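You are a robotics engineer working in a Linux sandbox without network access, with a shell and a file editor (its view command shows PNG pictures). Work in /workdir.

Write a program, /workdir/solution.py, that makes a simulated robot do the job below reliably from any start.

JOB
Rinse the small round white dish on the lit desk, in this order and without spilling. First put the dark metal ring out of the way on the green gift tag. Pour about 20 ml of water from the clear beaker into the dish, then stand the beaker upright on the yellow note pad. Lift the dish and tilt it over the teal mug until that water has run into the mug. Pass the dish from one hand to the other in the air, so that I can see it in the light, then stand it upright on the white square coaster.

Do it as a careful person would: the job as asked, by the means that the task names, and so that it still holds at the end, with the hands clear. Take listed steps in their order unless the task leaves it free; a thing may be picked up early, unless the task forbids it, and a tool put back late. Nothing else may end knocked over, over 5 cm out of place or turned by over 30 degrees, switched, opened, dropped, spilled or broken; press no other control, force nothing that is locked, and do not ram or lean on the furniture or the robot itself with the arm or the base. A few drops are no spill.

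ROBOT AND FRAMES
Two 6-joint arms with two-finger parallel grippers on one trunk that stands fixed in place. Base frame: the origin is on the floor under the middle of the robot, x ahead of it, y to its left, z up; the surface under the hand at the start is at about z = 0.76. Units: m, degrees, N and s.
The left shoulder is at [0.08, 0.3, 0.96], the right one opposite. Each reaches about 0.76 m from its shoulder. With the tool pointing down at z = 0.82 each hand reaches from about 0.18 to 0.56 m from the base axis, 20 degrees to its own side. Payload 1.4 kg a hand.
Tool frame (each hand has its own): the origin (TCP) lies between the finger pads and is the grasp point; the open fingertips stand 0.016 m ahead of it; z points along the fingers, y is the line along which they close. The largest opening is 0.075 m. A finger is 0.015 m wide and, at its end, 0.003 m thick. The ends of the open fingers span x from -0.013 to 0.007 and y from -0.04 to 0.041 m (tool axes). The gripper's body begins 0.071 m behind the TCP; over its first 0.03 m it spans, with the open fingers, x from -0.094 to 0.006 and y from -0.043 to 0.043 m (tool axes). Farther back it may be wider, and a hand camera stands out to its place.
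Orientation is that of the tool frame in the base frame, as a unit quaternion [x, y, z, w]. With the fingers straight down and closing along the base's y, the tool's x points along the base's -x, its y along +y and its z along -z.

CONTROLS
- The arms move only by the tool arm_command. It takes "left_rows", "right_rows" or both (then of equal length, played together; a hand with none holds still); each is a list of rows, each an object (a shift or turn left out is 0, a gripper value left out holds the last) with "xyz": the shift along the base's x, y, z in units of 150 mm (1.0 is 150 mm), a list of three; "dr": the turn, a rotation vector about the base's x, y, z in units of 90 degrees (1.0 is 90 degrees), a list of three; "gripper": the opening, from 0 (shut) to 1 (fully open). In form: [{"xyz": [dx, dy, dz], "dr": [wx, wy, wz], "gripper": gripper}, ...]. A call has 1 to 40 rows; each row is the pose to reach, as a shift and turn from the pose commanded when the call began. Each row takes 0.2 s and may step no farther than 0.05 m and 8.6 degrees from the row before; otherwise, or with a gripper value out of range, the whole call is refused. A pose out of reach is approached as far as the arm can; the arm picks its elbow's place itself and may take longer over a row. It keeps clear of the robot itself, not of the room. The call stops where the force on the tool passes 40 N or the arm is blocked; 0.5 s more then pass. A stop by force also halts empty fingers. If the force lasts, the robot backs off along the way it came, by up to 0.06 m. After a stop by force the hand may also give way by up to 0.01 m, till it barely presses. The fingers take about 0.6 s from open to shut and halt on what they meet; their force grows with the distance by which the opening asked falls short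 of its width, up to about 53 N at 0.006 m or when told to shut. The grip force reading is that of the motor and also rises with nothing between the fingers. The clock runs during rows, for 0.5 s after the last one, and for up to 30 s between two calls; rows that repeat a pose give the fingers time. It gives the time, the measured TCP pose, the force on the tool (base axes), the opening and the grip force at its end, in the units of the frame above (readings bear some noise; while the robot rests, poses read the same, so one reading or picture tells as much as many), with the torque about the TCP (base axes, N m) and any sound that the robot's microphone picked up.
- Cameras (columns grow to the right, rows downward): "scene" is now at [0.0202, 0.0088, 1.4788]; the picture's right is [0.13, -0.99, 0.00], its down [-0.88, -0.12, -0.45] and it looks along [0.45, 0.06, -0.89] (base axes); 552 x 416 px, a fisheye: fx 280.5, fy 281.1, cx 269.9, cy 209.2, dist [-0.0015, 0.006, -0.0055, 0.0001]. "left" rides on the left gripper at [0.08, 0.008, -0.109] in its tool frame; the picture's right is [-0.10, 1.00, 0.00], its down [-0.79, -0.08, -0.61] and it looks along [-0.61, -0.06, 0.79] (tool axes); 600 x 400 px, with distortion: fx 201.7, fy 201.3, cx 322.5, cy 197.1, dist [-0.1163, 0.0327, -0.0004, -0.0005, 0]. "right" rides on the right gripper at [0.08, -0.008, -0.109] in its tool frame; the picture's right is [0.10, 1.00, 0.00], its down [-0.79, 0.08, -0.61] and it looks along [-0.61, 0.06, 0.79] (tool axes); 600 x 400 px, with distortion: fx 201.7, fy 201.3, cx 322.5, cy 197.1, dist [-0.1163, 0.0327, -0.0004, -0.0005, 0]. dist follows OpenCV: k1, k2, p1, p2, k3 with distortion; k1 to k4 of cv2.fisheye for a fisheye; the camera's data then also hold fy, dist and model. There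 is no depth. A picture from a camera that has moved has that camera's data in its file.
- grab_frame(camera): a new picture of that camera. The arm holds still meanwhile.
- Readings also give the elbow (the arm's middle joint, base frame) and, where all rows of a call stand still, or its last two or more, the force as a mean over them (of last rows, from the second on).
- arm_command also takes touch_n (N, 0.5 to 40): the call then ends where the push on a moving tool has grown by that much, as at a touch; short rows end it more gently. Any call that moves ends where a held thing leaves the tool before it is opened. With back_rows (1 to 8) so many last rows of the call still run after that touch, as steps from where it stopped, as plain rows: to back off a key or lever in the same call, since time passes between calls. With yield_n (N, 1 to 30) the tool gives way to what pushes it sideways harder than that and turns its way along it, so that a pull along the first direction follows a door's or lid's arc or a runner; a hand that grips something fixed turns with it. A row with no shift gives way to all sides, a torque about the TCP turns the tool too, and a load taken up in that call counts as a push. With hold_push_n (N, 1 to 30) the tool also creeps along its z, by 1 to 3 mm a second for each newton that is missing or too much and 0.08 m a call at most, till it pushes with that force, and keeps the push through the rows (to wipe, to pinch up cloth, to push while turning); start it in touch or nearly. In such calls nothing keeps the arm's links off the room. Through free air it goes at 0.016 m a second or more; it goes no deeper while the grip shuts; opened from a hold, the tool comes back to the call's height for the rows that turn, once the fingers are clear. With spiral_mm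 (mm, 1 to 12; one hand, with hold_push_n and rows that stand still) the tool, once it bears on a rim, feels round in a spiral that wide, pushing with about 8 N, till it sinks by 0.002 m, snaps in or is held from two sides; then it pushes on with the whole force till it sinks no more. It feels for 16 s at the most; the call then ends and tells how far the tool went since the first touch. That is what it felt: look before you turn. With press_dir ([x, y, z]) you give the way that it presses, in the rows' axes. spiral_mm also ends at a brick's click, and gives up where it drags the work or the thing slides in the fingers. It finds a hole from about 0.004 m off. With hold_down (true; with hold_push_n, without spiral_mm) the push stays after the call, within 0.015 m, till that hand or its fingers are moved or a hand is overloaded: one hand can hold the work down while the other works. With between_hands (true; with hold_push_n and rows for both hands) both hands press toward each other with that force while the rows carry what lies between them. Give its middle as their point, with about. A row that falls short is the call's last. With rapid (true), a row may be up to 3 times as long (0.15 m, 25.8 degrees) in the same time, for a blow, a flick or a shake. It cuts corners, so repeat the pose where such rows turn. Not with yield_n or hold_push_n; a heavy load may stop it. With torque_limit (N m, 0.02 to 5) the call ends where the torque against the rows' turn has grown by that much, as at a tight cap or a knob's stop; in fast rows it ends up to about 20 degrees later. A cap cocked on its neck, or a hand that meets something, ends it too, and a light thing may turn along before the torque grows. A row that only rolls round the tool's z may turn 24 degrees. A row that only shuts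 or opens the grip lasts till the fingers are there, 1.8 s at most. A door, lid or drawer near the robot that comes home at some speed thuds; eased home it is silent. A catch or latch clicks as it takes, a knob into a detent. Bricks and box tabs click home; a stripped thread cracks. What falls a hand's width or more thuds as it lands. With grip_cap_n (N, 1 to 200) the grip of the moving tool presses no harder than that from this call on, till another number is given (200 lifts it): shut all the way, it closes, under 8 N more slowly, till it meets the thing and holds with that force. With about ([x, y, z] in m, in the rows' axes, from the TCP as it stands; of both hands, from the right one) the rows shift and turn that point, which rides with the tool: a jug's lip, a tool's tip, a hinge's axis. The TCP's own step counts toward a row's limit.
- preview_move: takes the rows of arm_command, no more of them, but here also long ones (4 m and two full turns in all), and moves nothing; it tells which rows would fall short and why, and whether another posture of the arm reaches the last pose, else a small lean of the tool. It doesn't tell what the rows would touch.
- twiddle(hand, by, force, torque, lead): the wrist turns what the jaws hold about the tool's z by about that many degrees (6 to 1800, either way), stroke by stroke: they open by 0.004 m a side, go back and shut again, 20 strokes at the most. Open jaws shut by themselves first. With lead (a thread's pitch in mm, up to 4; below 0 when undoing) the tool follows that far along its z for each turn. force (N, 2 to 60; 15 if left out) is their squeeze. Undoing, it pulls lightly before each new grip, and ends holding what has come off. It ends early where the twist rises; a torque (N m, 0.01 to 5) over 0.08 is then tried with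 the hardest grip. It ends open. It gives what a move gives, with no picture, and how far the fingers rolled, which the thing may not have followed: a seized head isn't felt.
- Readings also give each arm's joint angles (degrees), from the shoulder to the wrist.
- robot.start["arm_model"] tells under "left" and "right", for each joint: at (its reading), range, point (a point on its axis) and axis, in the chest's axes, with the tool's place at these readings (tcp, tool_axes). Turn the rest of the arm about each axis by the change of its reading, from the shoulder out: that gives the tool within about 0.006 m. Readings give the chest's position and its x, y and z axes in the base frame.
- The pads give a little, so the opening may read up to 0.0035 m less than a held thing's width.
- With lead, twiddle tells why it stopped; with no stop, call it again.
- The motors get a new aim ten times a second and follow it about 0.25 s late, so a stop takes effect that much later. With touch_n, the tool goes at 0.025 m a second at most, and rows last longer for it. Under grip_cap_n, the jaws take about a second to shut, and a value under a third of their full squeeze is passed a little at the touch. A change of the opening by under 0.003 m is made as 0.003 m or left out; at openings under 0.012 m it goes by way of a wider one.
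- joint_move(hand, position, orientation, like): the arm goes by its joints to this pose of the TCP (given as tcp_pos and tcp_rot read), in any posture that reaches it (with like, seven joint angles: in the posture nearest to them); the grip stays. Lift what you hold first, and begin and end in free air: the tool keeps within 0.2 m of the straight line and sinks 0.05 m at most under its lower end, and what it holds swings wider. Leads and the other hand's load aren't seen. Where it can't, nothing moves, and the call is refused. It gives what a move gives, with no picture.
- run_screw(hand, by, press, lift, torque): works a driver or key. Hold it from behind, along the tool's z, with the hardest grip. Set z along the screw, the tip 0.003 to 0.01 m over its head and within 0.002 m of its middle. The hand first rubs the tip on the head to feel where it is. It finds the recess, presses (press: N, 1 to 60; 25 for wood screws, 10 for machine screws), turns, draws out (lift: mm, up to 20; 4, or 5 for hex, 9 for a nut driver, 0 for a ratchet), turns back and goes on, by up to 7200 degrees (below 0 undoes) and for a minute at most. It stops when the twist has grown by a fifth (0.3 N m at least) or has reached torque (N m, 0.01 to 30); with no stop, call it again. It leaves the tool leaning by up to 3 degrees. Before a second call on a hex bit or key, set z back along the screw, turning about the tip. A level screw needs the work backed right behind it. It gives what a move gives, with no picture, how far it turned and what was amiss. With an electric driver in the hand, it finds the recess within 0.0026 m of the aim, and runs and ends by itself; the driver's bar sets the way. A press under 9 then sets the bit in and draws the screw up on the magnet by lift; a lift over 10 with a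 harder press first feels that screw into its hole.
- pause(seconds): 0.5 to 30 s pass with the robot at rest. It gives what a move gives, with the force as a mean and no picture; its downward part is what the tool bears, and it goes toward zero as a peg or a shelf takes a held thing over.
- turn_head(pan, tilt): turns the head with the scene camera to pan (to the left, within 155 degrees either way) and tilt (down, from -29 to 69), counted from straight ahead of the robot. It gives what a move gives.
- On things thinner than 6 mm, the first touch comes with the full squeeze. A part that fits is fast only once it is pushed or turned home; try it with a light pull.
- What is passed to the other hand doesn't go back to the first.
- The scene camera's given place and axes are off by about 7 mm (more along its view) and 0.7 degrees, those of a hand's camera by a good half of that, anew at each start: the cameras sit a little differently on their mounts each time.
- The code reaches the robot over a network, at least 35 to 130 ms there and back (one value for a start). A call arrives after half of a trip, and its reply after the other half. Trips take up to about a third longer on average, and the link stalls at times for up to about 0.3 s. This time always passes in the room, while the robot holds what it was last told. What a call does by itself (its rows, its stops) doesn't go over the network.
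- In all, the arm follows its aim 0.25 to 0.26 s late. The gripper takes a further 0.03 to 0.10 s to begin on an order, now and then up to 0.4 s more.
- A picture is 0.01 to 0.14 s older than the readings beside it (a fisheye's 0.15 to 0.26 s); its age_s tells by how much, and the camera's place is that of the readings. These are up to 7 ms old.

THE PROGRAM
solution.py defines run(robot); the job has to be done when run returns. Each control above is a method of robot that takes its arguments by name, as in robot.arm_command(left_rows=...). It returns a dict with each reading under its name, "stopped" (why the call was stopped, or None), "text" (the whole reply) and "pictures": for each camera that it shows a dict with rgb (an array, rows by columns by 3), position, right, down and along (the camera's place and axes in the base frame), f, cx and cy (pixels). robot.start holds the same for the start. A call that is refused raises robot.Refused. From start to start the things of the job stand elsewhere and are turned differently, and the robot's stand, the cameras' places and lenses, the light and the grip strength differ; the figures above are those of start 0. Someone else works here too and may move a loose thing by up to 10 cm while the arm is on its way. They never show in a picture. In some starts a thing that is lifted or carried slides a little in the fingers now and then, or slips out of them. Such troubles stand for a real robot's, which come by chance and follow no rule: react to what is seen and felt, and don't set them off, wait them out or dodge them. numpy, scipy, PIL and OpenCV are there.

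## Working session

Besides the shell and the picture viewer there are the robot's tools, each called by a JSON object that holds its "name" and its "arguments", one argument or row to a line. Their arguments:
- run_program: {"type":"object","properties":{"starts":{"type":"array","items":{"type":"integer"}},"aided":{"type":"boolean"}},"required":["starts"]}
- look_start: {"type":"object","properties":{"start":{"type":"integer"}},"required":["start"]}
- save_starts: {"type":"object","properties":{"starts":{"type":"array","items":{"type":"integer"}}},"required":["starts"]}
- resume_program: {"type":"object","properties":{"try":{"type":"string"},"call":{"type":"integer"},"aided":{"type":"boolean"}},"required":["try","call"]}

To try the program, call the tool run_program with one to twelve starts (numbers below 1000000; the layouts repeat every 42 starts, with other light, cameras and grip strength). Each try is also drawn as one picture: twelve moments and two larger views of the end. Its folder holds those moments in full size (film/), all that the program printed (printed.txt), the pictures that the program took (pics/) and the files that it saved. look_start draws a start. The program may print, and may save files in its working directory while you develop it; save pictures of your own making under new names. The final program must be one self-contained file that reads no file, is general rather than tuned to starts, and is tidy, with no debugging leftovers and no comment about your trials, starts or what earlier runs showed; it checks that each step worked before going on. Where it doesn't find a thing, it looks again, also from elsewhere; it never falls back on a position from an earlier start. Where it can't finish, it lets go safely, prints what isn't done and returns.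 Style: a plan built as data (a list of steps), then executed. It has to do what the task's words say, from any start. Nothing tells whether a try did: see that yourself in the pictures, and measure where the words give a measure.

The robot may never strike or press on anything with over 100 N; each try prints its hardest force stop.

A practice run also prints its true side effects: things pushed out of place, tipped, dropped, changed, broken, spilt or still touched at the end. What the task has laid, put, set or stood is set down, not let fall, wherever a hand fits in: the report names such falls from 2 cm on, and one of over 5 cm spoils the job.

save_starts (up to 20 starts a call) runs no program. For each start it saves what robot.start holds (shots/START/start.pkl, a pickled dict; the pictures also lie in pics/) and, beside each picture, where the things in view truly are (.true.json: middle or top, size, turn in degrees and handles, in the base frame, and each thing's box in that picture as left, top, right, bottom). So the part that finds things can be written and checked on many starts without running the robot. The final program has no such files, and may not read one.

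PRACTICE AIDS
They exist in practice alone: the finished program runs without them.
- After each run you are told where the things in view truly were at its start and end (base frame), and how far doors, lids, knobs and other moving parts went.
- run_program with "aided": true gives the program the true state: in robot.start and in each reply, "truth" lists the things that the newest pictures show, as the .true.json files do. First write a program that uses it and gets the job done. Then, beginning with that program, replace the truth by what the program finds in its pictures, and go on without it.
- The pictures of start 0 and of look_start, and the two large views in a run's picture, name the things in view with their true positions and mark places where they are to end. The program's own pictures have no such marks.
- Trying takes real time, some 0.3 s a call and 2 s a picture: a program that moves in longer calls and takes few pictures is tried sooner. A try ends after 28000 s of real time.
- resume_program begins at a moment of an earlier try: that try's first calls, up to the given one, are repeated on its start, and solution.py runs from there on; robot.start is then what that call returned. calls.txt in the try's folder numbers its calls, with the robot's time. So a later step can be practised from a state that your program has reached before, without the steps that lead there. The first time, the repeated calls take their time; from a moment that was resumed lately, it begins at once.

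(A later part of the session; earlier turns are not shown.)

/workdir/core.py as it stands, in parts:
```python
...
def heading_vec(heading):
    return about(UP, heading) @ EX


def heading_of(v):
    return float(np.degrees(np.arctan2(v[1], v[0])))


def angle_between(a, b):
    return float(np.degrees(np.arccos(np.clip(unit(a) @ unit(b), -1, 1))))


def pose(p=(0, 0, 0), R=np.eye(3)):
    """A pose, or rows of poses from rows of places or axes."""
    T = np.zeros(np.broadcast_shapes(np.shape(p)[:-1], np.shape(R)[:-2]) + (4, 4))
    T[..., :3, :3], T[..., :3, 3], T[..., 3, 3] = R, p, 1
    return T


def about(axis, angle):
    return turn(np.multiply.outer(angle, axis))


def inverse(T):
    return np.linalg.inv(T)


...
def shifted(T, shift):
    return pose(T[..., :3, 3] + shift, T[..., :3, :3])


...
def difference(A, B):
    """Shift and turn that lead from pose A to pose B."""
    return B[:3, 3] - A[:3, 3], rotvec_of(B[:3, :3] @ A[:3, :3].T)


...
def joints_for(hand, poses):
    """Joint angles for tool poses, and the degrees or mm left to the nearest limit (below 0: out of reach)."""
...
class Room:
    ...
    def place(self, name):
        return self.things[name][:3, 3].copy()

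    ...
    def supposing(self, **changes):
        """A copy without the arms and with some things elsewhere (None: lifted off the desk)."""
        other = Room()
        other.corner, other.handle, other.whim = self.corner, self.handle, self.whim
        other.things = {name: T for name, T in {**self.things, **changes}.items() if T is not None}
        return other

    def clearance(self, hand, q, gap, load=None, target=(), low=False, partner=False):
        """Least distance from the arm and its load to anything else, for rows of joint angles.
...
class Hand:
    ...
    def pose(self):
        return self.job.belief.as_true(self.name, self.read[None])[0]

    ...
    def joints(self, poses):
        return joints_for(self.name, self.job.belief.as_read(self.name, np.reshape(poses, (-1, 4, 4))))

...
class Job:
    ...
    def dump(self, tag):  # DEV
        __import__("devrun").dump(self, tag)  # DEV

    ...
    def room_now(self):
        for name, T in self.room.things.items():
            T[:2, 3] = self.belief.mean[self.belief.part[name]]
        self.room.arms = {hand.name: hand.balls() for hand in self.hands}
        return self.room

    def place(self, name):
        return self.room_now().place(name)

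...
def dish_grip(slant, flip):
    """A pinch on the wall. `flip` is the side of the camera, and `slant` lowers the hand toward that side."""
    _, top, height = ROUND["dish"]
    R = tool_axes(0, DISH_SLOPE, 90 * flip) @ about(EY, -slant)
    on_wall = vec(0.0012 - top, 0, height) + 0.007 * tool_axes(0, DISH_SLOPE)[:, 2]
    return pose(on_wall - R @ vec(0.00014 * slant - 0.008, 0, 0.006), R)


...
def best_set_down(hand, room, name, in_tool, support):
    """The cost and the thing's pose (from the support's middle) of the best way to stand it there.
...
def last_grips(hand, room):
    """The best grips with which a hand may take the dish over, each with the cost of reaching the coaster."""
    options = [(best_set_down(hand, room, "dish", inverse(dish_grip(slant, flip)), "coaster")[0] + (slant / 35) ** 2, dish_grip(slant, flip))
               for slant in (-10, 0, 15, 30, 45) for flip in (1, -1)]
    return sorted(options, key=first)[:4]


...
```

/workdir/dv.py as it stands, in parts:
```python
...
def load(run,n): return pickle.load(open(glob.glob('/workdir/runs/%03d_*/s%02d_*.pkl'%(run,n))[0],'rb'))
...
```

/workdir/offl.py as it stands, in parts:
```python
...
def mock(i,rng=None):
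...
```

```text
truly, at the start (base frame, m): napkin ring middle [0.47, -0.02, 0.773], turned -90.0 degrees; gift tag middle [0.699, -0.029, 0.761], turned -20.0 degrees; water beaker middle [0.427, 0.083, 0.815], turned -7.0 degrees; pin dish middle [0.47, -0.02, 0.773], turned -90.0 degrees; note pad middle [0.565, 0.115, 0.766], turned -90.0 degrees; mug middle [0.496, -0.204, 0.807], turned 88.0 degrees; blank coaster middle [0.623, -0.142, 0.762], turned -177.0 degrees; copy paper stack middle [0.587, 0.31, 0.776], turned -90.0 degrees; bookplate middle [0.55, -0.45, 0.761], turned -94.0 degrees; desk light switch middle [0.638, -0.208, 0.866], slid to 0.012 (shut 0.0, open 0.012); printer power button middle [0.68, 0.445, 0.912], slid to -0.0 (shut 0.0, open 0.002); stapler head middle [0.518, -0.59, 0.808], turned to -0.0 degrees (shut 0.0, open 12.0); desk top drawer middle [0.597, 0.173, 0.663], slid to 0.0 (shut 0.0, open 0.368); stapler middle [0.52, -0.59, 0.78], turned -90.0 degrees; folded glasses middle [0.48, 0.61, 0.781], turned -140.0 degrees; printer middle [0.661, 0.31, 0.834], turned -90.0 degrees
truly, at the end (base frame, m): napkin ring middle [0.693, -0.032, 0.77], turned -106.0 degrees; gift tag middle [0.699, -0.029, 0.761], turned -21.0 degrees; water beaker middle [0.565, 0.116, 0.827], turned 29.0 degrees; pin dish middle [0.606, -0.145, 0.777], turned 3.0 degrees; note pad middle [0.565, 0.115, 0.766], turned -90.0 degrees; mug middle [0.496, -0.204, 0.807], turned 88.0 degrees; blank coaster middle [0.623, -0.142, 0.762], turned -177.0 degrees; bookplate middle [0.55, -0.45, 0.761], turned -94.0 degrees; stapler head middle [0.518, -0.59, 0.808], turned to -0.0 degrees (shut 0.0, open 12.0); copy paper stack middle [0.587, 0.31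, 0.776], turned -90.0 degrees; stapler middle [0.52, -0.59, 0.78], turned -90.0 degrees; printer test page button middle [0.68, 0.415, 0.912], slid to -0.0 (shut 0.0, open 0.002); desk light switch middle [0.638, -0.208, 0.866], slid to 0.012 (shut 0.0, open 0.012); printer power button middle [0.68, 0.445, 0.912], slid to -0.0 (shut 0.0, open 0.002); hole punch lever middle [0.537, -0.72, 0.883], turned to -0.0 degrees (shut 0.0, open 32.0)
truly, parts that move: desk light switch slides from 0 (shut) to 12 (open) mm: 12 at the start, 12 to 12 on the way, 12 at the end; printer power button slides from 0 (shut) to 2 (open) mm: -0 at the start, -0 to -0 on the way, -0 at the end; stapler head turns from 0 (shut) to 12 (open) degrees: -0 at the start, -0 to -0 on the way, -0 at the end; desk top drawer slides from 0 (shut) to 368 (open) mm: 0 at the start, 0 to 0 on the way, 0 at the end; computer power button slides from 0 (shut) to 2 (open) mm: -0 at the start, -0 to -0 on the way, -0 at the end; hole punch lever turns from 0 (shut) to 32 (open) degrees: -0 at the start, -0 to -0 on the way, -0 at the end; desk middle drawer slides from 0 (shut) to 368 (open) mm: 0 at the start, 0 to 0 on the way, 0 at the end; printer test page button slides from 0 (shut) to 2 (open) mm: -0 at the start, -0 to -0 on the way, -0 at the end

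start 110: the program ran to its end; ended at 241 s after 137 calls; force stops 0; side effects: none; picture: runs/032_start110/film.png
truly, at the start (base frame, m): napkin ring middle [0.47, -0.02, 0.773], turned -90.0 degrees; gift tag middle [0.648, 0.031, 0.761], turned 5.0 degrees; water beaker middle [0.463, 0.088, 0.815], turned -18.0 degrees; pin dish middle [0.47, -0.02, 0.773], turned -90.0 degrees; note pad middle [0.565, 0.115, 0.766], turned -90.0 degrees; mug middle [0.51, -0.18, 0.807], turned 6.0 degrees; blank coaster middle [0.672, -0.096, 0.762], turned 113.0 degrees; copy paper stack middle [0.587, 0.31, 0.776], turned -90.0 degrees; bookplate middle [0.55, -0.45, 0.761], turned -94.0 degrees; desk light switch middle [0.638, -0.208, 0.866], slid to 0.012 (shut 0.0, open 0.012); stapler head middle [0.518, -0.59, 0.808], turned to -0.0 degrees (shut 0.0, open 12.0); desk top drawer middle [0.597, 0.173, 0.663], slid to 0.0 (shut 0.0, open 0.368); stapler middle [0.52, -0.59, 0.78], turned -90.0 degrees; folded glasses middle [0.48, 0.61, 0.781], turned -140.0 degrees; printer middle [0.661, 0.31, 0.834], turned -90.0 degrees; computer power button middle [0.538, 0.65, 0.874], slid to -0.0 (shut 0.0, open 0.002)
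truly, at the end (base frame, m): napkin ring middle [0.651, 0.032, 0.77], turned -85.0 degrees; gift tag middle [0.648, 0.031, 0.761], turned 5.0 degrees; water beaker middle [0.569, 0.116, 0.827], turned 1.0 degrees; pin dish middle [0.67, -0.097, 0.777], turned 161.0 degrees; note pad middle [0.565, 0.115, 0.766], turned -90.0 degrees; mug middle [0.51, -0.18, 0.807], turned 6.0 degrees; blank coaster middle [0.672, -0.096, 0.762], turned 113.0 degrees; bookplate middle [0.55, -0.45, 0.761], turned -94.0 degrees; stapler head middle [0.518, -0.59, 0.808], turned to -0.0 degrees (shut 0.0, open 12.0); copy paper stack middle [0.587, 0.31, 0.776], turned -90.0 degrees; stapler middle [0.52, -0.59, 0.78], turned -90.0 degrees; printer test page button middle [0.68, 0.415, 0.912], slid to -0.0 (shut 0.0, open 0.002); printer power button middle [0.68, 0.445, 0.912], slid to -0.0 (shut 0.0, open 0.002); hole punch lever middle [0.537, -0.72, 0.883], turned to -0.0 degrees (shut 0.0, open 32.0)
truly, parts that move: desk light switch slides from 0 (shut) to 12 (open) mm: 12 at the start, 12 to 12 on the way, 12 at the end; stapler head turns from 0 (shut) to 12 (open) degrees: -0 at the start, -0 to -0 on the way, -0 at the end; desk top drawer slides from 0 (shut) to 368 (open) mm: 0 at the start, 0 to 0 on the way, 0 at the end; computer power button slides from 0 (shut) to 2 (open) mm: -0 at the start, -0 to -0 on the way, -0 at the end; hole punch lever turns from 0 (shut) to 32 (open) degrees: -0 at the start, -0 to -0 on the way, -0 at the end; desk middle drawer slides from 0 (shut) to 368 (open) mm: 0 at the start, 0 to 0 on the way, 0 at the end; printer toner lid turns from 0 (shut) to 80 (open) degrees: -0 at the start, -0 to -0 on the way, -0 at the end; printer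 test page button slides from 0 (shut) to 2 (open) mm: -0 at the start, -0 to -0 on the way, -0 at the end
```

```bash
cd /workdir && grep -E "=====|SETBACK|MOVED|SHORT|!!|RESYNC|^hidden|^moved|POURED|plan dish|plan passing|== state" runs/032_start91/log.txt | cut -c1-160; echo; awk '/===== 5/,/===== 6/' runs/032_start85/log.txt | grep -vE "^drive|^survey|^path|^look" | cut -c1-170
```

```text
===== 0 find the things on the desk
== state 0 after call 5 real 10s
===== 1 set the left hand right by its camera
== state 1 after call 13 real 22s
===== 2 set the right hand right by its camera
MOVED mug
== state 2 after call 21 real 39s
===== 3 put the ring on the gift tag
== state 3 after call 43 real 88s
===== 4 pour 20 ml into the dish
POURED 11.9 trim -0.2
POURED 23.1 trim -0.9
== state 4 after call 74 real 251s
===== 5 stand the beaker on the note pad
== state 5 after call 88 real 286s
===== 6 empty the dish into the mug
plan dish left 0 1 0.79 -37.289042806361635
plan dish left 0 -1 0.84 -37.289042806361635
plan dish left 20 1 0.96 -8.557099115854061
plan dish left 20 -1 1.01 -66.02098649686921
plan dish left 40 1 2.33 14.358627806999635
plan dish left 40 -1 2.41 -88.9367134197229
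plan dish right 0 1 1.09 42.7183198231612
plan dish right 0 -1 0.97 42.7183198231612
plan dish right 20 1 1.67 66.45026351366877
plan dish right 20 -1 1.23 13.986376132653628
plan dish right 40 1 2.81 84.36599043652248
plan dish right 40 -1 2.59 -8.929350790200068
plan passing right 12.96
plan passing right 12.98
plan passing right 13.35
plan passing right 12.61
plan dish total 13.93
== state 6 after call 110 real 399s
===== 7 pass the dish to the other hand
plan passing right 15.85
== state 7 after call 125 real 447s
===== 8 stand the dish on the coaster
SETBACK stand the dish on the coaster there is no room to stand the dish on the coaster
SETBACK stand the dish on the coaster there is no room to stand the dish on the coaster
SETBACK stand the dish on the coaster there is no room to stand the dish on the coaster
SETBACK stand the dish on the coaster there is no room to stand the dish on the coaster
SETBACK stand the dish on the coaster there is no room to stand the dish on the coaster
SETBACK stand the dish on the coaster there is no room to stand the dish on the coaster

===== 5 stand the beaker on the note pad
  > k049_scene
set down beaker [0.    0.    0.012] 0.0 (array([[ 22.3322,  41.5005, 103.0294, -28.9635,  90.7001,   0.7425]]), array([59.0365]))
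  > k050_left_held
held left beaker score 0.75 moved [0. 0. 0.] [0. 0. 0.] gap 0.0684
  > k051_left_pad
spot left pad score 0.37 off [-4.8  2.6  2.9] sd [6.2 3.8 3.4]
  > k052_left_held
held left beaker score 0.75 moved [0. 0. 0.] [0. 0. 0.] gap 0.0684
  > k053_left_pad
spot left pad score 0.26 off [-5.7  3.1  3.3] sd [6.2 3.8 3.4]
SETBACK stand the beaker on the note pad the pad is not where it was
desk [ 0.3924 -0.2039  0.0109] fit 0.79 [0.2636 0.018  0.4382]
  > k054_scene
  > k055_scene
set down beaker [0.    0.    0.012] 0.0 (array([[ 22.3115,  41.4998, 103.011 , -28.9249,  90.6076,   0.6731]]), array([59.0751]))
  > k056_left_held
held left beaker score 0.76 moved [ 0.2 -0.4 -0.8] [ 0.1 -0.2 -0.1] gap 0.0677
  > k057_left_pad
spot left pad score 0.29 off [-6.5  4.   3.6] sd [6.2 3.8 3.4]
  > k058_left_held
held left beaker score 0.74 moved [0. 0. 0.] [0. 0. 0.] gap 0.0677
  > k059_left_pad
spot left pad score 0.30 off [-6.4  3.6  3.7] sd [5.4 3.3 3. ]
hidden pad gone
SETBACK stand the beaker on the note pad the pad is not where it was
desk [ 0.3955 -0.2019  0.0109] fit 0.70 [ 0.3279 -0.0069  0.6425]
  > k060_scene
  > k061_scene
set down beaker [ 0.001 -0.001  0.012] 0.0 (array([[ 23.9666,  42.0343, 101.7375, -27.7101,  97.2857,   4.229 ]]), array([60.2899]))
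  > k062_left_held
held left beaker score 0.68 moved [0. 0. 0.] [0. 0. 0.] gap 0.067
  > k063_left_pad
spot left pad score 0.60 off [ 1.1 -1.1 -0.5] sd [1.  0.4 0.5]
  > k064_left_held
held left beaker score 0.92 moved [0.3 0.2 0.3] [-0.1 -0.9  0.1] gap 0.067
  > k065_left_pad
spot left pad score 0.44 off [ 3.4 -0.1 -0.8] sd [0.7 0.1 0.5]
grip left 0.075 -> 0.0749 0.1 [0.6016 0.0774 0.8372] [0.0, 0.0, 0.1]
  > k066_left_beaker
spot left beaker score 0.80 off [-2.5 -1.   0.4] sd [0.4 0.2 0.1]
  > k067_scene
== state 5 after call 106 real 379s
===== 6 empty the dish into the mug
```

```bash
cd /workdir && cat src/p4*.py
```

```text
# ----------------------------------------------------------------------------
# The arms and what they must keep clear of
# ----------------------------------------------------------------------------

UPPER_ARM, FOREARM, WRIST_LINK, FOREARM_BEND, STRETCHED = 0.264, 0.2522, 0.074, 13.76, 0.512
WRIST_IN_TOOL = vec(-0.044, 0, -0.1663)
JOINT_LOW = vec(-80, -60, 30, -88, 2, -118)  # with a straighter elbow, friction reads as a force that stops the arm
JOINT_HIGH = vec(100, 118, 175, 88, 178, 118)

TRUNK = (vec(-0.15, -0.43, 0.6), vec(0.168, 0.43, 0.895))
FURNITURE = {  # boxes, from the front right corner of the desk
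    "desk": ((-0.008, 0.0, 0.0), (0.55, 1.7, DESK_Z)),
    "knobs": ((-0.04, 0.0, 0.0), (0.0, 1.7, 0.70)),
    "side wall": ((0.195, 0.003, DESK_Z), (0.55, 0.035, 1.3)),
    "switch": ((0.225, 0.03, 0.85), (0.26, 0.05, 0.885)),
    "back wall": ((0.51, -1.0, 0.0), (0.7, 1.7, 2.0)),
    "hutch": ((0.195, 0.0, 1.22), (0.55, 1.7, 2.0)),
    "printer": ((0.255, 0.392, DESK_Z), (0.49, 0.725, 0.912)),
    "tray": ((0.047, 0.445, DESK_Z), (0.26, 0.678, 0.787)),
    "sheet": ((0.16, 0.49, 0.8), (0.26, 0.625, 0.87)),
    "screen": ((0.1, 0.85, DESK_Z), (0.55, 1.7, 1.21)),
    "side table": ((-0.3, -1.2, 0.0), (0.55, -0.1, 0.765)),
    "office things": ((0.0, -1.2, DESK_Z), (0.55, -0.28, 0.86)),
    "files": ((-0.3, -1.2, DESK_Z), (0.55, -0.55, 1.05)),
}


def shoulder(hand):
    return vec(0.06, 0.3 * MIRROR[hand], 0.96)


def arm_frames(hand, q):
    """Tool poses, and points and axes of the six joints, for rows of joint angles."""
    q, side = np.atleast_2d(q), -MIRROR[hand]
    yaw = about(UP, side * q[:, 0])

    def pitched(angle):
        return yaw @ about(EY, angle)

    link = pitched(q[:, 1] + q[:, 2] + q[:, 3])
    R = link @ about(EX, side * (q[:, 4] - 90)) @ about(UP, side * q[:, 5])
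    upper = shoulder(hand) + 0.02 * yaw[:, :, 0]
    elbow = upper + UPPER_ARM * pitched(q[:, 1])[:, :, 2]
    lower = elbow + FOREARM * pitched(q[:, 1] + q[:, 2] - FOREARM_BEND)[:, :, 2]
    wrist = lower + WRIST_LINK * link[:, :, 2]
    points = np.stack([upper - 0.02 * yaw[:, :, 0], upper, elbow, lower, wrist, wrist], 1)
    axes = np.stack([side * yaw[:, :, 2]] + [yaw[:, :, 1]] * 3 + [side * link[:, :, 0], side * R[:, :, 2]], 1)
    return pose(wrist - R @ WRIST_IN_TOOL, R), points, axes


def joints_for(hand, poses):
    """Joint angles for tool poses, and the degrees or mm left to the nearest limit (below 0: out of reach)."""
    poses, side = np.asarray(poses).reshape(-1, 4, 4), -MIRROR[hand]
    R = poses[:, :3, :3]
    wrist = poses[:, :3, 3] + R @ WRIST_IN_TOOL - shoulder(hand)
    yaw = np.degrees(np.arctan2(wrist[:, 1], wrist[:, 0]))
    M = about(UP, -yaw) @ R
    swing = -np.degrees(np.arcsin(np.clip(M[:, 1, 2], -1, 1)))
    pitch = np.arctan2(M[:, 0, 2], M[:, 2, 2]) % (2 * np.pi)
    roll = np.degrees(np.arctan2(M[:, 1, 0], M[:, 1, 1]))
    out = np.hypot(wrist[:, 0], wrist[:, 1]) - 0.02 - WRIST_LINK * np.sin(pitch)
    high = wrist[:, 2] - WRIST_LINK * np.cos(pitch)
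    cosine = (out ** 2 + high ** 2 - UPPER_ARM ** 2 - FOREARM ** 2) / (2 * UPPER_ARM * FOREARM)
    bend = np.arccos(np.clip(cosine, *np.cos(np.radians(vec(JOINT_HIGH[2] - 1, JOINT_LOW[2] + 1) - FOREARM_BEND))))
    lift = np.degrees(np.arctan2(out, high) - np.arctan2(FOREARM * np.sin(bend), UPPER_ARM + FOREARM * np.cos(bend)))
    elbow = np.degrees(bend) + FOREARM_BEND
    q = np.c_[side * yaw, lift, elbow, np.degrees(pitch) - lift - elbow, 90 + side * swing, side * roll]
    slack = np.minimum(q - JOINT_LOW, JOINT_HIGH - q).min(1)
    return q, np.minimum(slack, 1000 * (STRETCHED - np.hypot(out, high)))


def hand_balls(hand, gap):
    """Balls (x, y, z, radius; tool axes) that fill the hand. The fingers' come first."""
    finger = [(0.001, 0.002, 0.012, 0.005), (-0.009, 0.002, 0.011, 0.005), (0.0, 0.004, -0.008, 0.006),
              (-0.024, 0.004, -0.007, 0.006), (-0.004, 0.009, -0.033, 0.011), (-0.024, 0.009, -0.033, 0.011),
              (-0.044, 0.008, -0.033, 0.009), (-0.008, 0.014, -0.056, 0.015), (-0.04, 0.014, -0.056, 0.015),
              (-0.072, 0.012, -0.056, 0.013)]
    balls = [(x, side * (gap / 2 + y), z, r) for x, y, z, r in finger for side in (1, -1)]
    balls += [(x, y, -0.086, 0.018) for x in (-0.01, -0.044, -0.078) for y in (-0.031, 0, 0.031)]
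    balls += [(-0.044, 0, -0.115, 0.035), (-0.044, 0, -0.145, 0.035)]
    balls += [(x, 0, -0.133, 0.013) for x in (0.005, 0.035, 0.06)] + [(0.087, 0.008 * MIRROR[hand], -0.118, 0.021)]
    return np.array(balls)


FINGER_BALLS, TIP_BALLS = 20, 8


def load_balls(name, in_tool):
    foot, top, height = ROUND[name]
    rings = [circle(foot + (top - foot) * s - 0.002, 0.002 + s * (height - 0.004), FULL_TURN[::4])
             for s in np.linspace(0, 1, 2 + int(height / 0.035))]
    points = carry(in_tool, np.vstack(rings))
    return np.c_[points, np.full(len(points), 0.003)]


def arm_balls(hand, q, in_tool):
    """Middles (rows, balls, 3) and radii of the balls that fill an arm, starting with `in_tool`."""
    T, points, axes = arm_frames(hand, q)
    upper, elbow, lower, wrist = (points[:, i] for i in (1, 2, 3, 4))
    knee = elbow + 0.06 * unit(np.cross(lower - elbow, axes[:, 2])) + 0.06 * (lower - elbow)
    links = [(wrist + MIRROR[hand] * out * axes[:, 4], 0.039) for out in (0, 0.04, 0.072)] + [(lower, 0.045), (elbow, 0.055)]
    links += [(knee + (lower - knee) * s, 0.042) for s in (0, 0.2, 0.4, 0.6, 0.8)]
    links += [(upper + (elbow - upper) * s, 0.042) for s in (0.5, 0.75)]
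    middles = np.einsum("kij,nj->kni", T[:, :3, :3], in_tool[:, :3]) + T[:, None, :3, 3]
    return (np.concatenate([middles, np.stack([m for m, _ in links], 1)], 1),
            np.r_[in_tool[:, 3], [r for _, r in links]])


def box_distance(points, low, high):
    beyond = np.maximum(low - points, points - high)
    return np.linalg.norm(np.maximum(beyond, 0), axis=-1) + np.minimum(beyond.max(-1), 0)


def can_distance(points, foot, radius, height):
    local = points - foot
    beyond = np.stack([np.hypot(local[..., 0], local[..., 1]) - radius, np.abs(local[..., 2] - height / 2) - height / 2], -1)
    return np.linalg.norm(np.maximum(beyond, 0), axis=-1) + np.minimum(beyond.max(-1), 0)


class Room:
    """Where the furniture and the things stand, and where each arm is."""

    def __init__(self):
        self.corner = None
        self.things = {}
        self.handle = None
        self.arms = {}
        self.whim = np.zeros(12)  # shifts the liking for poses, so that a new attempt goes another way

    def place(self, name):
        return self.things[name][:3, 3].copy()

    def stands_on(self, name, support):
        if name not in self.things or support not in self.things:
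            return False
        off_middle = carry(inverse(self.things[support]), self.place(name))[:2]
        return bool((np.abs(off_middle) < spare_room(name, support) + 0.009).all())

    def ring_in_dish(self):
        return np.linalg.norm((self.place("dish") - self.place("ring"))[:2]) < 0.02

    def supposing(self, **changes):
        """A copy without the arms and with some things elsewhere (None: lifted off the desk)."""
        other = Room()
        other.corner, other.handle, other.whim = self.corner, self.handle, self.whim
        other.things = {name: T for name, T in {**self.things, **changes}.items() if T is not None}
        return other

    def clearance(self, hand, q, gap, load=None, target=(), low=False, partner=False):
        """Least distance from the arm and its load to anything else, for rows of joint angles.

        Fingers and load may touch the `target` things; with `low`, fingertips and load may come
        near the desk top; with `partner`, near the other hand.
        """
        balls = hand_balls(hand, gap)
        index = np.arange(len(balls))
        working, lowest = index < FINGER_BALLS, index < TIP_BALLS
        if load is not None:
            carried = load_balls(*load)
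            balls = np.vstack([balls, carried])
            working, lowest = (np.r_[flags, np.ones(len(carried), bool)] for flags in (working, lowest))
        middles, radii = arm_balls(hand, q, balls)
        working, lowest = (np.r_[flags, np.zeros(len(radii) - len(flags), bool)] for flags in (working, lowest))
        distance = box_distance(middles, *TRUNK)
        of_hand = slice(len(balls))
        distance[:, of_hand] = np.minimum(distance[:, of_hand], can_distance(middles[:, of_hand], shoulder(hand) - 0.11 * UP, 0.06, 0.15))
        for name, (near, far) in FURNITURE.items():
            d = box_distance(middles, self.corner + near, self.corner + far)
            distance = np.minimum(distance, d + (lowest * 0.03 if low and name == "desk" else 0))
        for name, T in self.things.items():
            if name in ROUND:
                d = can_distance(middles, T[:3, 3], *ROUND[name][1:])
            elif name == "pad":
                d = box_distance(carry(inverse(T), middles), flat_corners(name)[2] * vec(1, 1, 0), flat_corners(name)[0])
            else:
                continue
            if name == "mug":
                d = np.minimum(d, self.handle_distance(middles))
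            distance = np.minimum(distance, np.where(working & (name in target), 1.0, d))
        for other, (other_middles, other_radii) in self.arms.items():
            if other != hand:
                squares = (middles ** 2).sum(-1)[..., None] + (other_middles ** 2).sum(-1) - 2 * middles @ other_middles.T
                d = (np.sqrt(np.maximum(squares, 0)) - other_radii).min(-1)
                distance = np.minimum(distance, d + (0.005 if partner else -0.01))
        return (distance - radii).min(1)

    def handle_distance(self, points):
        foot = self.place("mug") + 0.02 * UP
        if self.handle is None:
            return can_distance(points, foot, 0.078, 0.068)
        return np.minimum(*[can_distance(points, foot + r * heading_vec(self.handle), 0.014, 0.068) for r in (0.048, 0.066)])


def leg_poses(hand, A, B, level):
    """Poses from A to B: on a straight line if `level`, else as the joints turn evenly."""
    shift, rotation = difference(A, B)
    if level:
        n = int(max(np.linalg.norm(shift) / 0.012, np.linalg.norm(rotation) / 4)) + 1
        shares = np.arange(1, n + 1) / n
        return pose(A[:3, 3] + np.outer(shares, shift), about(rotation, shares) @ A[:3, :3])
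    qa, qb = joints_for(hand, [A, B])[0]
    n = int(max(np.linalg.norm(shift) / 0.012, np.abs(qb - qa).max() / 3)) + 1
    return arm_frames(hand, qa + np.outer(np.arange(1, n + 1) / n, qb - qa))[0]


def find_path(room, hand, start, goal, gap, load=None, level=False, wanted=0.03, **near):
    """The best of several ways from start to goal, and the least room that it leaves."""
    rng = np.random.default_rng(0)
    at_ends = room.clearance(hand, joints_for(hand, [start, goal])[0], gap, load, **near)

    def judged(stops):
        stops = [start] + stops + [goal]
        if len(stops) > 2 and joints_for(hand, stops[1:-1])[1].min() < 3:
            return None
        path = np.concatenate([leg_poses(hand, a, b, level) for a, b in zip(stops, stops[1:])])
        q, slack = joints_for(hand, path)
        if slack.min() < min(0.0, joints_for(hand, [start, goal])[1].min()) - 1 or np.abs(np.diff(q, axis=0)).max(initial=0) > 25:
            return None
        steps = np.linalg.norm(np.diff(np.vstack([start[None, :3, 3], path[:, :3, 3]]), axis=0), axis=1)
        gone = np.cumsum(steps)
        needed = np.minimum(wanted, np.minimum(at_ends[0] + 0.25 * gone, at_ends[1] + 0.25 * (gone[-1] - gone)))
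        free = room.clearance(hand, q, gap, load, **near)
        lack = max((needed - free).max() - 0.002, 0)
        return 40 * lack + gone[-1] + 0.002 * len(path), lack, path, free.min()

    def drawn_in(T, back, rise):
        inward = unit((shoulder(hand) - T[:3, 3]) * vec(1, 1, 0))
        return shifted(T, back * inward + rise * UP)

    ways = [[]]
    for back, rise in itertools.product((0.0, 0.05, 0.11), (0.04, 0.08, 0.13)):
        a, b = drawn_in(start, back, rise), drawn_in(goal, back, rise)
        ways += [[a], [b], [a, b], [drawn_in(between(start, goal, 0.5), back, rise)]]
    best = judged([])
    for attempt in range(5):
        if best is not None and best[1] == 0:
            break
        found = [f for f in map(judged, ways) if f is not None] + ([best] if best else [])
        best = min(found, key=lambda f: f[0], default=None)
        ways = [[shifted(drawn_in(T, rng.uniform(0, 0.2), rng.uniform(0, 0.2)), rng.normal(0, 0.03, 3))
                 for T in ([start, goal] if i % 3 else [start, between(start, goal, 0.5), goal])] for i in range(40)]
    return (None, -1.0) if best is None else best[2:]
```

View /workdir/runs/032_start91/film.png

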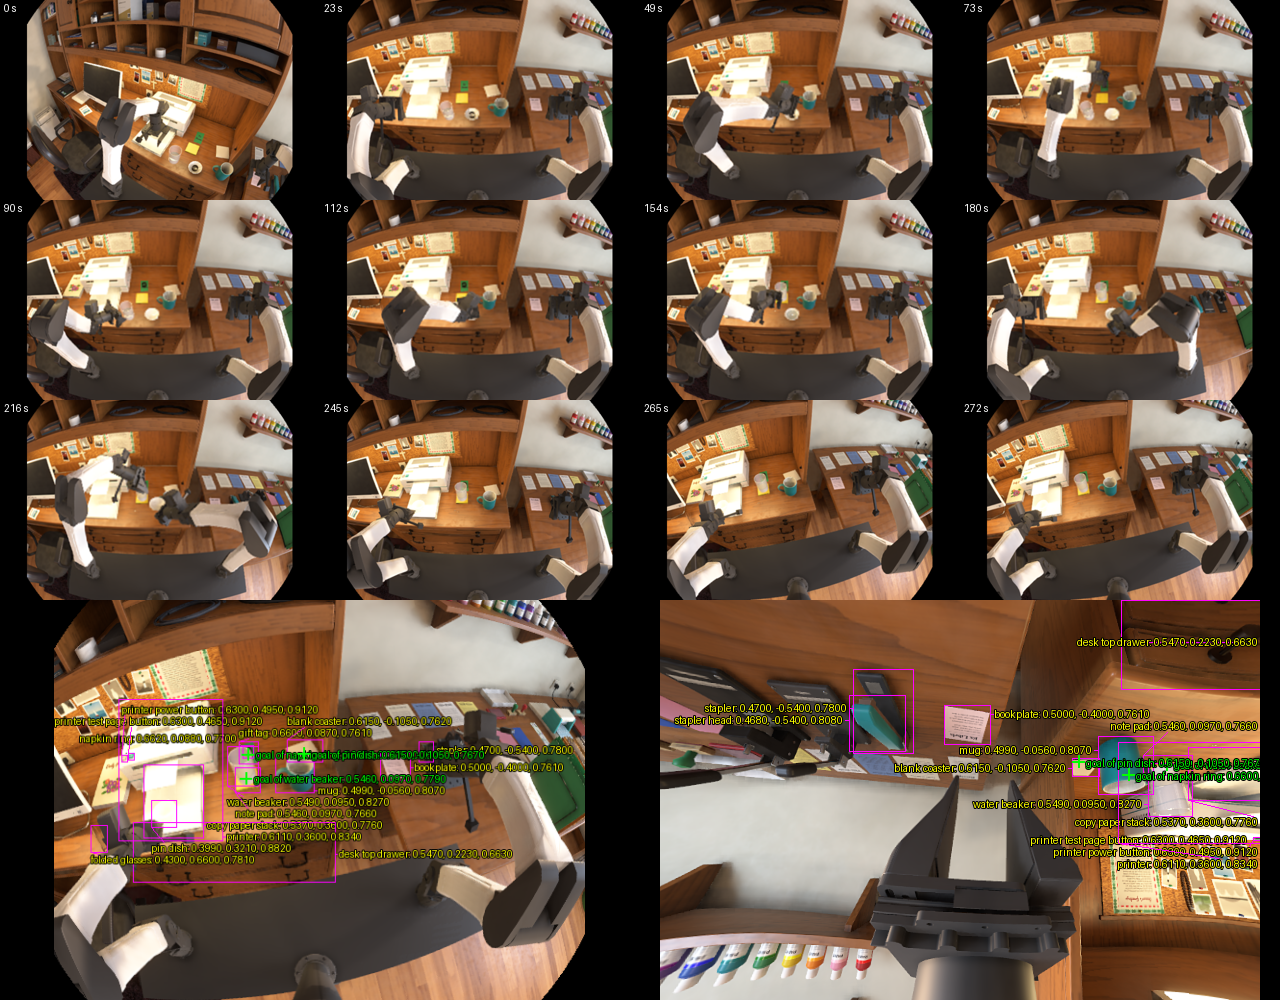

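```bash
cd /workdir && for d in runs/02[1-8]_* runs/032_*; do m=$(awk '/^=====/{s=$2} /^survey/{l=$0} /^MOVED/{print s, l}' $d/log.txt 2>/dev/null | cut -c1-90 | tr '\n' ';'); [ -n "$m" ] && echo "$d $m"; done; ls -d runs/02[1-8]_* runs/032_* | wc -l; cat offl.py; sed -n 1,60p src/p3*.py
```

```text
runs/022_start10 8 survey ring score 0.89 hidden [0.6528 0.0265 0.76  ] [-21. -30.];8 survey coaster score 1.00  [ 0.6277 -0.107   0.76  ] [13. -4.];
runs/022_start14 2 survey mug score 0.86  [ 0.5465 -0.1958  0.76  ] [99. 24.];6 survey ring score 0.90 hidden [ 0.6855 -0.0308  0.76  ] [ -8. -34.];
runs/022_start6 2 survey mug score 0.74  [ 0.4748 -0.2586  0.76  ] [-64.  15.];
runs/022_start7 5 survey pad score 1.00  [0.5426 0.0998 0.76  ] [-20.   2.];
runs/026_start15 3 survey mug score 0.75  [ 0.4823 -0.1476  0.76  ] [68. -5.];
runs/026_start16 3 survey mug score 0.82  [ 0.456  -0.1308  0.76  ] [ 62. -52.];
runs/028_start23 5 survey ring score 0.77 hidden [0.6582 0.0868 0.761 ] [  2. -20.];
runs/028_start26 2 survey mug score 0.81  [ 0.5209 -0.1017  0.76  ] [33. 76.];
runs/032_start90 3 survey mug score 0.97  [ 0.5102 -0.1698  0.76  ] [-23.  95.];
runs/032_start91 2 survey mug score 0.71  [ 0.4991 -0.0772  0.76  ] [52. 64.];
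46
from dv import *
import devlog, time
from types import SimpleNamespace as NS
def mock(i,rng=None):
    s=start(i); T=truth(i); job=Job(NS(start=s)); D=tpose(T['pin dish'])[:3,3]; job.room.corner=D-[.073,.228,.76]; job.room.corner[2]=0
    job.readings=dict(s)
    for h in job.hands: setpose(job,h,parked(h.name))
    for n in THINGS:
        P=tpose(T[NAMES[n]])
        if n=='mug': P[:3,3]=carry(P,[-.019,0,0]); job.room.handle=T['mug']['yaw']
        if n in ROUND: P=pose(P[:3,3])
        job.put(n,P,.002)
    return job
def setpose(job,h,P):
    P=job.belief.as_read(h.name,P[None])[0]; job.readings[h.name+'_tcp_pos']=P[:3,3]; job.readings[h.name+'_tcp_rot']=Rotation.from_matrix(P[:3,:3]).as_quat()
if __name__=='__main__':
  for i in range(30):
    job=mock(i); L=[]; core.note=lambda *a:L.append(a); t=time.time(); out='%2d'%i
    for pl,n,sup in((plan_ring,'ring','tag'),(plan_beaker,'beaker','pad')):
        try:
            h,g=pl(job); c,th=best_set_down(h,job.room_now().supposing(**{n:None}),n,inverse(g),sup); g0=pose(R=about(UP,-heading_of(g[:3,2])))@g
            out+=' | %s %-5s pitch %2.0f z %.3f head %4.0f pick %.2f put %.2f off %4.1f head %4.0f'%(n,h.name,-np.degrees(np.arcsin(g[2,2])),g[2,3],heading_of(g[:3,2]),best_pick(h,job.room,n,g0)[0],c,np.hypot(*th[:2,3])*1000,heading_of((th@g)[:3,2]))
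            job.put(n,pose(job.place(sup)+th[:3,3]),.002)
        except Setback as e: out+=' | '+str(e)
    print(out,'%.1fs'%(time.time()-t))


# ----------------------------------------------------------------------------
# The things of the job. A thing's frame lies in the middle of its foot, z up.
# ----------------------------------------------------------------------------

DESK_Z = 0.76
ROUND = {  # foot radius, top radius, height
    "dish": (0.0175, 0.0415, 0.027),
    "ring": (0.0172, 0.0172, 0.018),
    "beaker": (0.0332, 0.0361, 0.110),
    "mug": (0.0385, 0.0392, 0.095),
}
FLAT = {  # width, length, thickness
    "tag": (0.055, 0.100, 0.001),
    "pad": (0.076, 0.076, 0.012),
    "coaster": (0.095, 0.095, 0.004),
}
LOOKS = {  # the shade that shows the thing, and its usual step at the thing's edge
    "dish": ("white", 0.45), "ring": ("dark", 0.5), "beaker": ("pale", 0.15), "mug": ("green", 0.35),
    "tag": ("green", 0.4), "pad": ("yellow", 0.25), "coaster": ("white", 0.45),
}
RING_SEAT = 0.004
GLASS, GLASS_FLOOR = 0.003, 0.0035  # thickness of the beaker's wall and floor
FULL_TURN = np.linspace(0, 2 * np.pi, 48, endpoint=False)


def flat_corners(name):
    width, length, thickness = FLAT[name]
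    return np.array([[x * width / 2, y * length / 2, thickness] for x, y in ((1, 1), (-1, 1), (-1, -1), (1, -1))])


def spare_room(name, support):
    """How far a thing may stand from the middle of a flat support, across it and along it."""
    return vec(*FLAT[support][:2]) / 2 - np.mean(ROUND[name][:2])


def solid_points(name):
    """Points whose hull is the thing."""
    if name in FLAT:
        return np.vstack([flat_corners(name), flat_corners(name) * vec(1, 1, 0)])
    foot, top, height = ROUND[name]
    return np.vstack([circle(foot, 0, FULL_TURN[::3]), circle(top, height, FULL_TURN[::3])])


def outlines_of(name, eye):
    """The edges of a thing that show from `eye` (in the thing's frame)."""
    look, near_by = LOOKS[name], np.linalg.norm(eye) < 0.35
    if name in FLAT:
        corners = flat_corners(name)
        edge = Outline.polyline(corners[[0, 1, 2, 3, 0]], corners.mean(0), *look, step=0.006)
        if near_by and name != "tag":
            side_shows = ((eye - edge.points) * np.cross(edge.tangents, UP)).sum(1) > 0
            edge.points[side_shows, 2] = 0
        return [edge]
    foot, top, height = ROUND[name]
    if name == "dish":
        return [Outline.arc(top, height, FULL_TURN, UP * height, *look)]
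    facing = np.arctan2(eye[1], eye[0])
    radius_at_eye = foot + (top - foot) * eye[2] / height
```

```bash
cd /workdir && cat > t35.py <<'E'
from offl import *
import sys,pickle
def cases(n=4,seed=0):
    rng=np.random.default_rng(seed); out=[]
    for i in range(30):
        job=mock(i); r=job.room_now(); k=0; tries=0
        while k<n and tries<500:
            tries+=1
            p=r.place('mug')+rng.uniform(.06,.1)*heading_vec(rng.uniform(0,360)); rel=p-r.corner
            if rel[0]<.03 or rel[1]<.035 or (rel[0]>.15 and rel[1]<.08): continue
            hp=p+.06*heading_vec(r.handle)
            bad=False
            for nm in THINGS:
                if nm in('mug','ring'): continue
                rad=ROUND[nm][1] if nm in ROUND else FLAT[nm][1]*.55
                if np.hypot(*(p-r.place(nm))[:2])<rad+.047 or np.hypot(*(hp-r.place(nm))[:2])<rad+.02: bad=True
            if bad: continue
            out.append((i,p)); k+=1
    return out
def staged(i,p,stage=2):
    job=mock(i); job.put('mug',pose(p),.002)
    if stage>0: job.put('ring',pose(job.place('tag')+.001*UP),.002)
    if stage>1: job.put('beaker',pose(job.place('pad')+.012*UP),.002)
    return job
if __name__=='__main__':
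    core.note=lambda *a:None; res=[]
    for i,p in cases():
        job=staged(i,p); room=job.room_now().supposing(dish=None)
        c=[last_grips(h,room)[0][0] for h in job.hands]
        res.append((i,p,c))
        if min(c)>4: print(i,(p-job.room.corner)[:2].round(3),'coaster',(job.place('coaster')-job.room.corner)[:2].round(3),np.round(c,1),flush=True)
    pickle.dump(res,open('mugcases.pkl','wb')); print(len(res),np.histogram([min(r[2]) for r in res],[0,1,2,4,6,9,14,1e9,np.inf])[0])
E
time python t35.py
```

```text
2 [0.139 0.12 ] coaster [0.284 0.101] [ 6. inf]
7 [0.162 0.112] coaster [0.268 0.093] [6.6 inf]
7 [0.169 0.105] coaster [0.268 0.093] [5.3 inf]
10 [0.126 0.118] coaster [0.238 0.139] [ 6. inf]
17 [0.078 0.126] coaster [0.225 0.105] [5. 5.]
24 [0.113 0.053] coaster [0.283 0.105] [5.5 4.1]
26 [0.127 0.141] coaster [0.275 0.152] [4.1 5.6]
29 [0.106 0.099] coaster [0.291 0.172] [8.5 4.4]
29 [0.162 0.108] coaster [0.291 0.172] [ 7.6 16.7]
120 [73 21 17  5  4  0  0  0]
real	4m24.070s
user	4m20.780s
sys	0m0.435s
```

```bash
cd /workdir && cat > t36.py <<'E'
from offl import *
import pickle
core.note=lambda *a:None
for tag in '67':
    job=pickle.load(open('runs/032_start91/state_%s.pkl'%tag,'rb')); room=job.room_now().supposing()
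    print(tag,{n:room.place(n).round(3).tolist() for n in room.things},room.handle,room.corner)
    for h in job.hands:
        print(h.name)
        for slant in(-25,-10,0,15,30,45):
            print('  ',slant,[ '%.1f'%best_set_down(h,room,'dish',inverse(dish_grip(slant,f)),'coaster')[0] for f in(1,-1)])
h=job.left; g=inverse(h.load[1]); g=pose(R=about(UP,-heading_of(-g[:3,3])))@g
for slant in(-10,0,15,30,45):
    for f in(1,-1):
        d=dish_grip(slant,f); d=pose(R=about(UP,-heading_of(-d[:3,3])))@d
        s,r=difference(d,g)
        if np.linalg.norm(r)<20: print(slant,f,(s*1000).round(1),r.round(1))
E
python t36.py; awk '/===== 7/,/===== 8/' runs/032_start91/log.txt | grep -E "held|spot|grip" | cut -c1-150
```

```text
6 {'mug': [0.497, -0.074, 0.76], 'pad': [0.544, 0.093, 0.76], 'tag': [0.657, 0.085, 0.76], 'coaster': [0.612, -0.106, 0.76], 'ring': [0.66, 0.087, 0.761], 'beaker': [0.545, 0.093, 0.772]} 92.0 [ 0.3447 -0.2003  0.    ]
left
   -25 ['inf', 'inf']
   -10 ['inf', 'inf']
   0 ['inf', 'inf']
   15 ['inf', '15.0']
   30 ['inf', '14.2']
   45 ['inf', 'inf']
right
   -25 ['inf', 'inf']
   -10 ['inf', 'inf']
   0 ['inf', 'inf']
   15 ['inf', 'inf']
   30 ['inf', 'inf']
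   45 ['inf', 'inf']
7 {'mug': [0.497, -0.074, 0.76], 'pad': [0.544, 0.093, 0.76], 'tag': [0.657, 0.085, 0.76], 'coaster': [0.612, -0.106, 0.76], 'ring': [0.66, 0.087, 0.761], 'beaker': [0.545, 0.093, 0.772]} 92.0 [ 0.3447 -0.2003  0.    ]
left
   -25 ['inf', 'inf']
   -10 ['inf', 'inf']
   0 ['inf', 'inf']
   15 ['inf', '15.1']
   30 ['inf', '14.2']
   45 ['inf', 'inf']
right
   -25 ['inf', 'inf']
   -10 ['inf', 'inf']
   0 ['inf', 'inf']
   15 ['inf', 'inf']
   30 ['inf', 'inf']
   45 ['inf', 'inf']
15 -1 [-0.9  0.   2.2] [ 1.6 -1.1 12.9]
30 -1 [-1.7  0.   2.9] [-9.5 -0.2  1.6]
  > k068_right_held
held right dish score 0.75 moved [0. 0. 0.] [0. 0. 0.] gap 0.0055
spot left dish score 0.73 off [-1.7 -2.5 -1.3] sd [0.3 0.9 0.7]
spot left dish score 0.52 off [0.1 5.7 0.8] sd [0.3 1.3 0.5]
grip left 0 -> 0.0048 57.8 [0.4323 0.0325 0.8963] [3.3, -1.1, 1.7]
grip right 0.02 -> 0.0205 0.1 [ 0.3949 -0.0352  0.8981] [-0.8, 0.1, 1.7]
  > k071_left_held
held left dish score 0.73 moved [-2.3  0.1  4.3] [  0.4 -10.4  -0.5] gap 0.0042
```

```bash
cd /workdir && cat > t37.py <<'E'
from offl import *
import pickle,itertools
core.note=lambda *a:None
job=pickle.load(open('runs/032_start91/state_7.pkl','rb')); room=job.room_now().supposing()
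def show(h,g):
    t=time.time(); c,th=best_set_down(h,room,'dish',inverse(g),'coaster'); T=shifted(th,room.place('coaster'))@g
    if not np.isfinite(c): return 'inf %.1fs'%(time.time()-t)
    return '%.1f lean %.0f side %.0f off %s pitch %.0f head %.0f slack %.1f free %.1f %.1fs'%(c,angle_between(th[:3,2],UP),(heading_of(th[:3,2])-heading_of(T[:3,2])+180)%360,(th[:2,3]*1000).round(),-np.degrees(np.arcsin(T[2,2])),heading_of(T[:3,2]),h.joints(T)[1][0],1000*room.clearance(h.name,joints_for(h.name,T)[0],.02,('dish',inverse(g)),('coaster',),True)[0],time.time()-t)
LEANS['dish']=[(0,0),*itertools.product((8,16,24),range(0,360,60))]
print('actual',show(job.left,inverse(job.left.load[1])))
for h in job.hands:
    for slant in(0,15,30):
        for f in(1,-1): print(h.name,slant,f,show(h,dish_grip(slant,f)),flush=True)
E
python t37.py
```

```text
actual 9.0 lean 8 side 112 off [-18.  11.] pitch 48 head -47 slack 10.5 free 5.2 0.7s
left 0 1 inf 1.3s
left 0 -1 8.5 lean 8 side 111 off [-18.  11.] pitch 52 head -52 slack 12.3 free 5.5 0.6s
left 15 1 inf 1.5s
left 15 -1 8.0 lean 8 side 112 off [-18.  11.] pitch 50 head -46 slack 12.9 free 6.0 0.7s
left 30 1 inf 1.9s
left 30 -1 6.3 lean 8 side 114 off [-18.  11.] pitch 44 head -42 slack 23.2 free 8.2 0.4s
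right 0 1 inf 1.9s
right 0 -1 inf 1.8s
right 15 1 inf 2.0s
right 15 -1 21.1 lean 8 side 180 off [16. 25.] pitch 54 head -17 slack 9.1 free 3.6 1.9s
right 30 1 inf 2.1s
right 30 -1 15.0 lean 16 side 180 off [15.  3.] pitch 56 head -11 slack 12.2 free 2.0 1.8s
```

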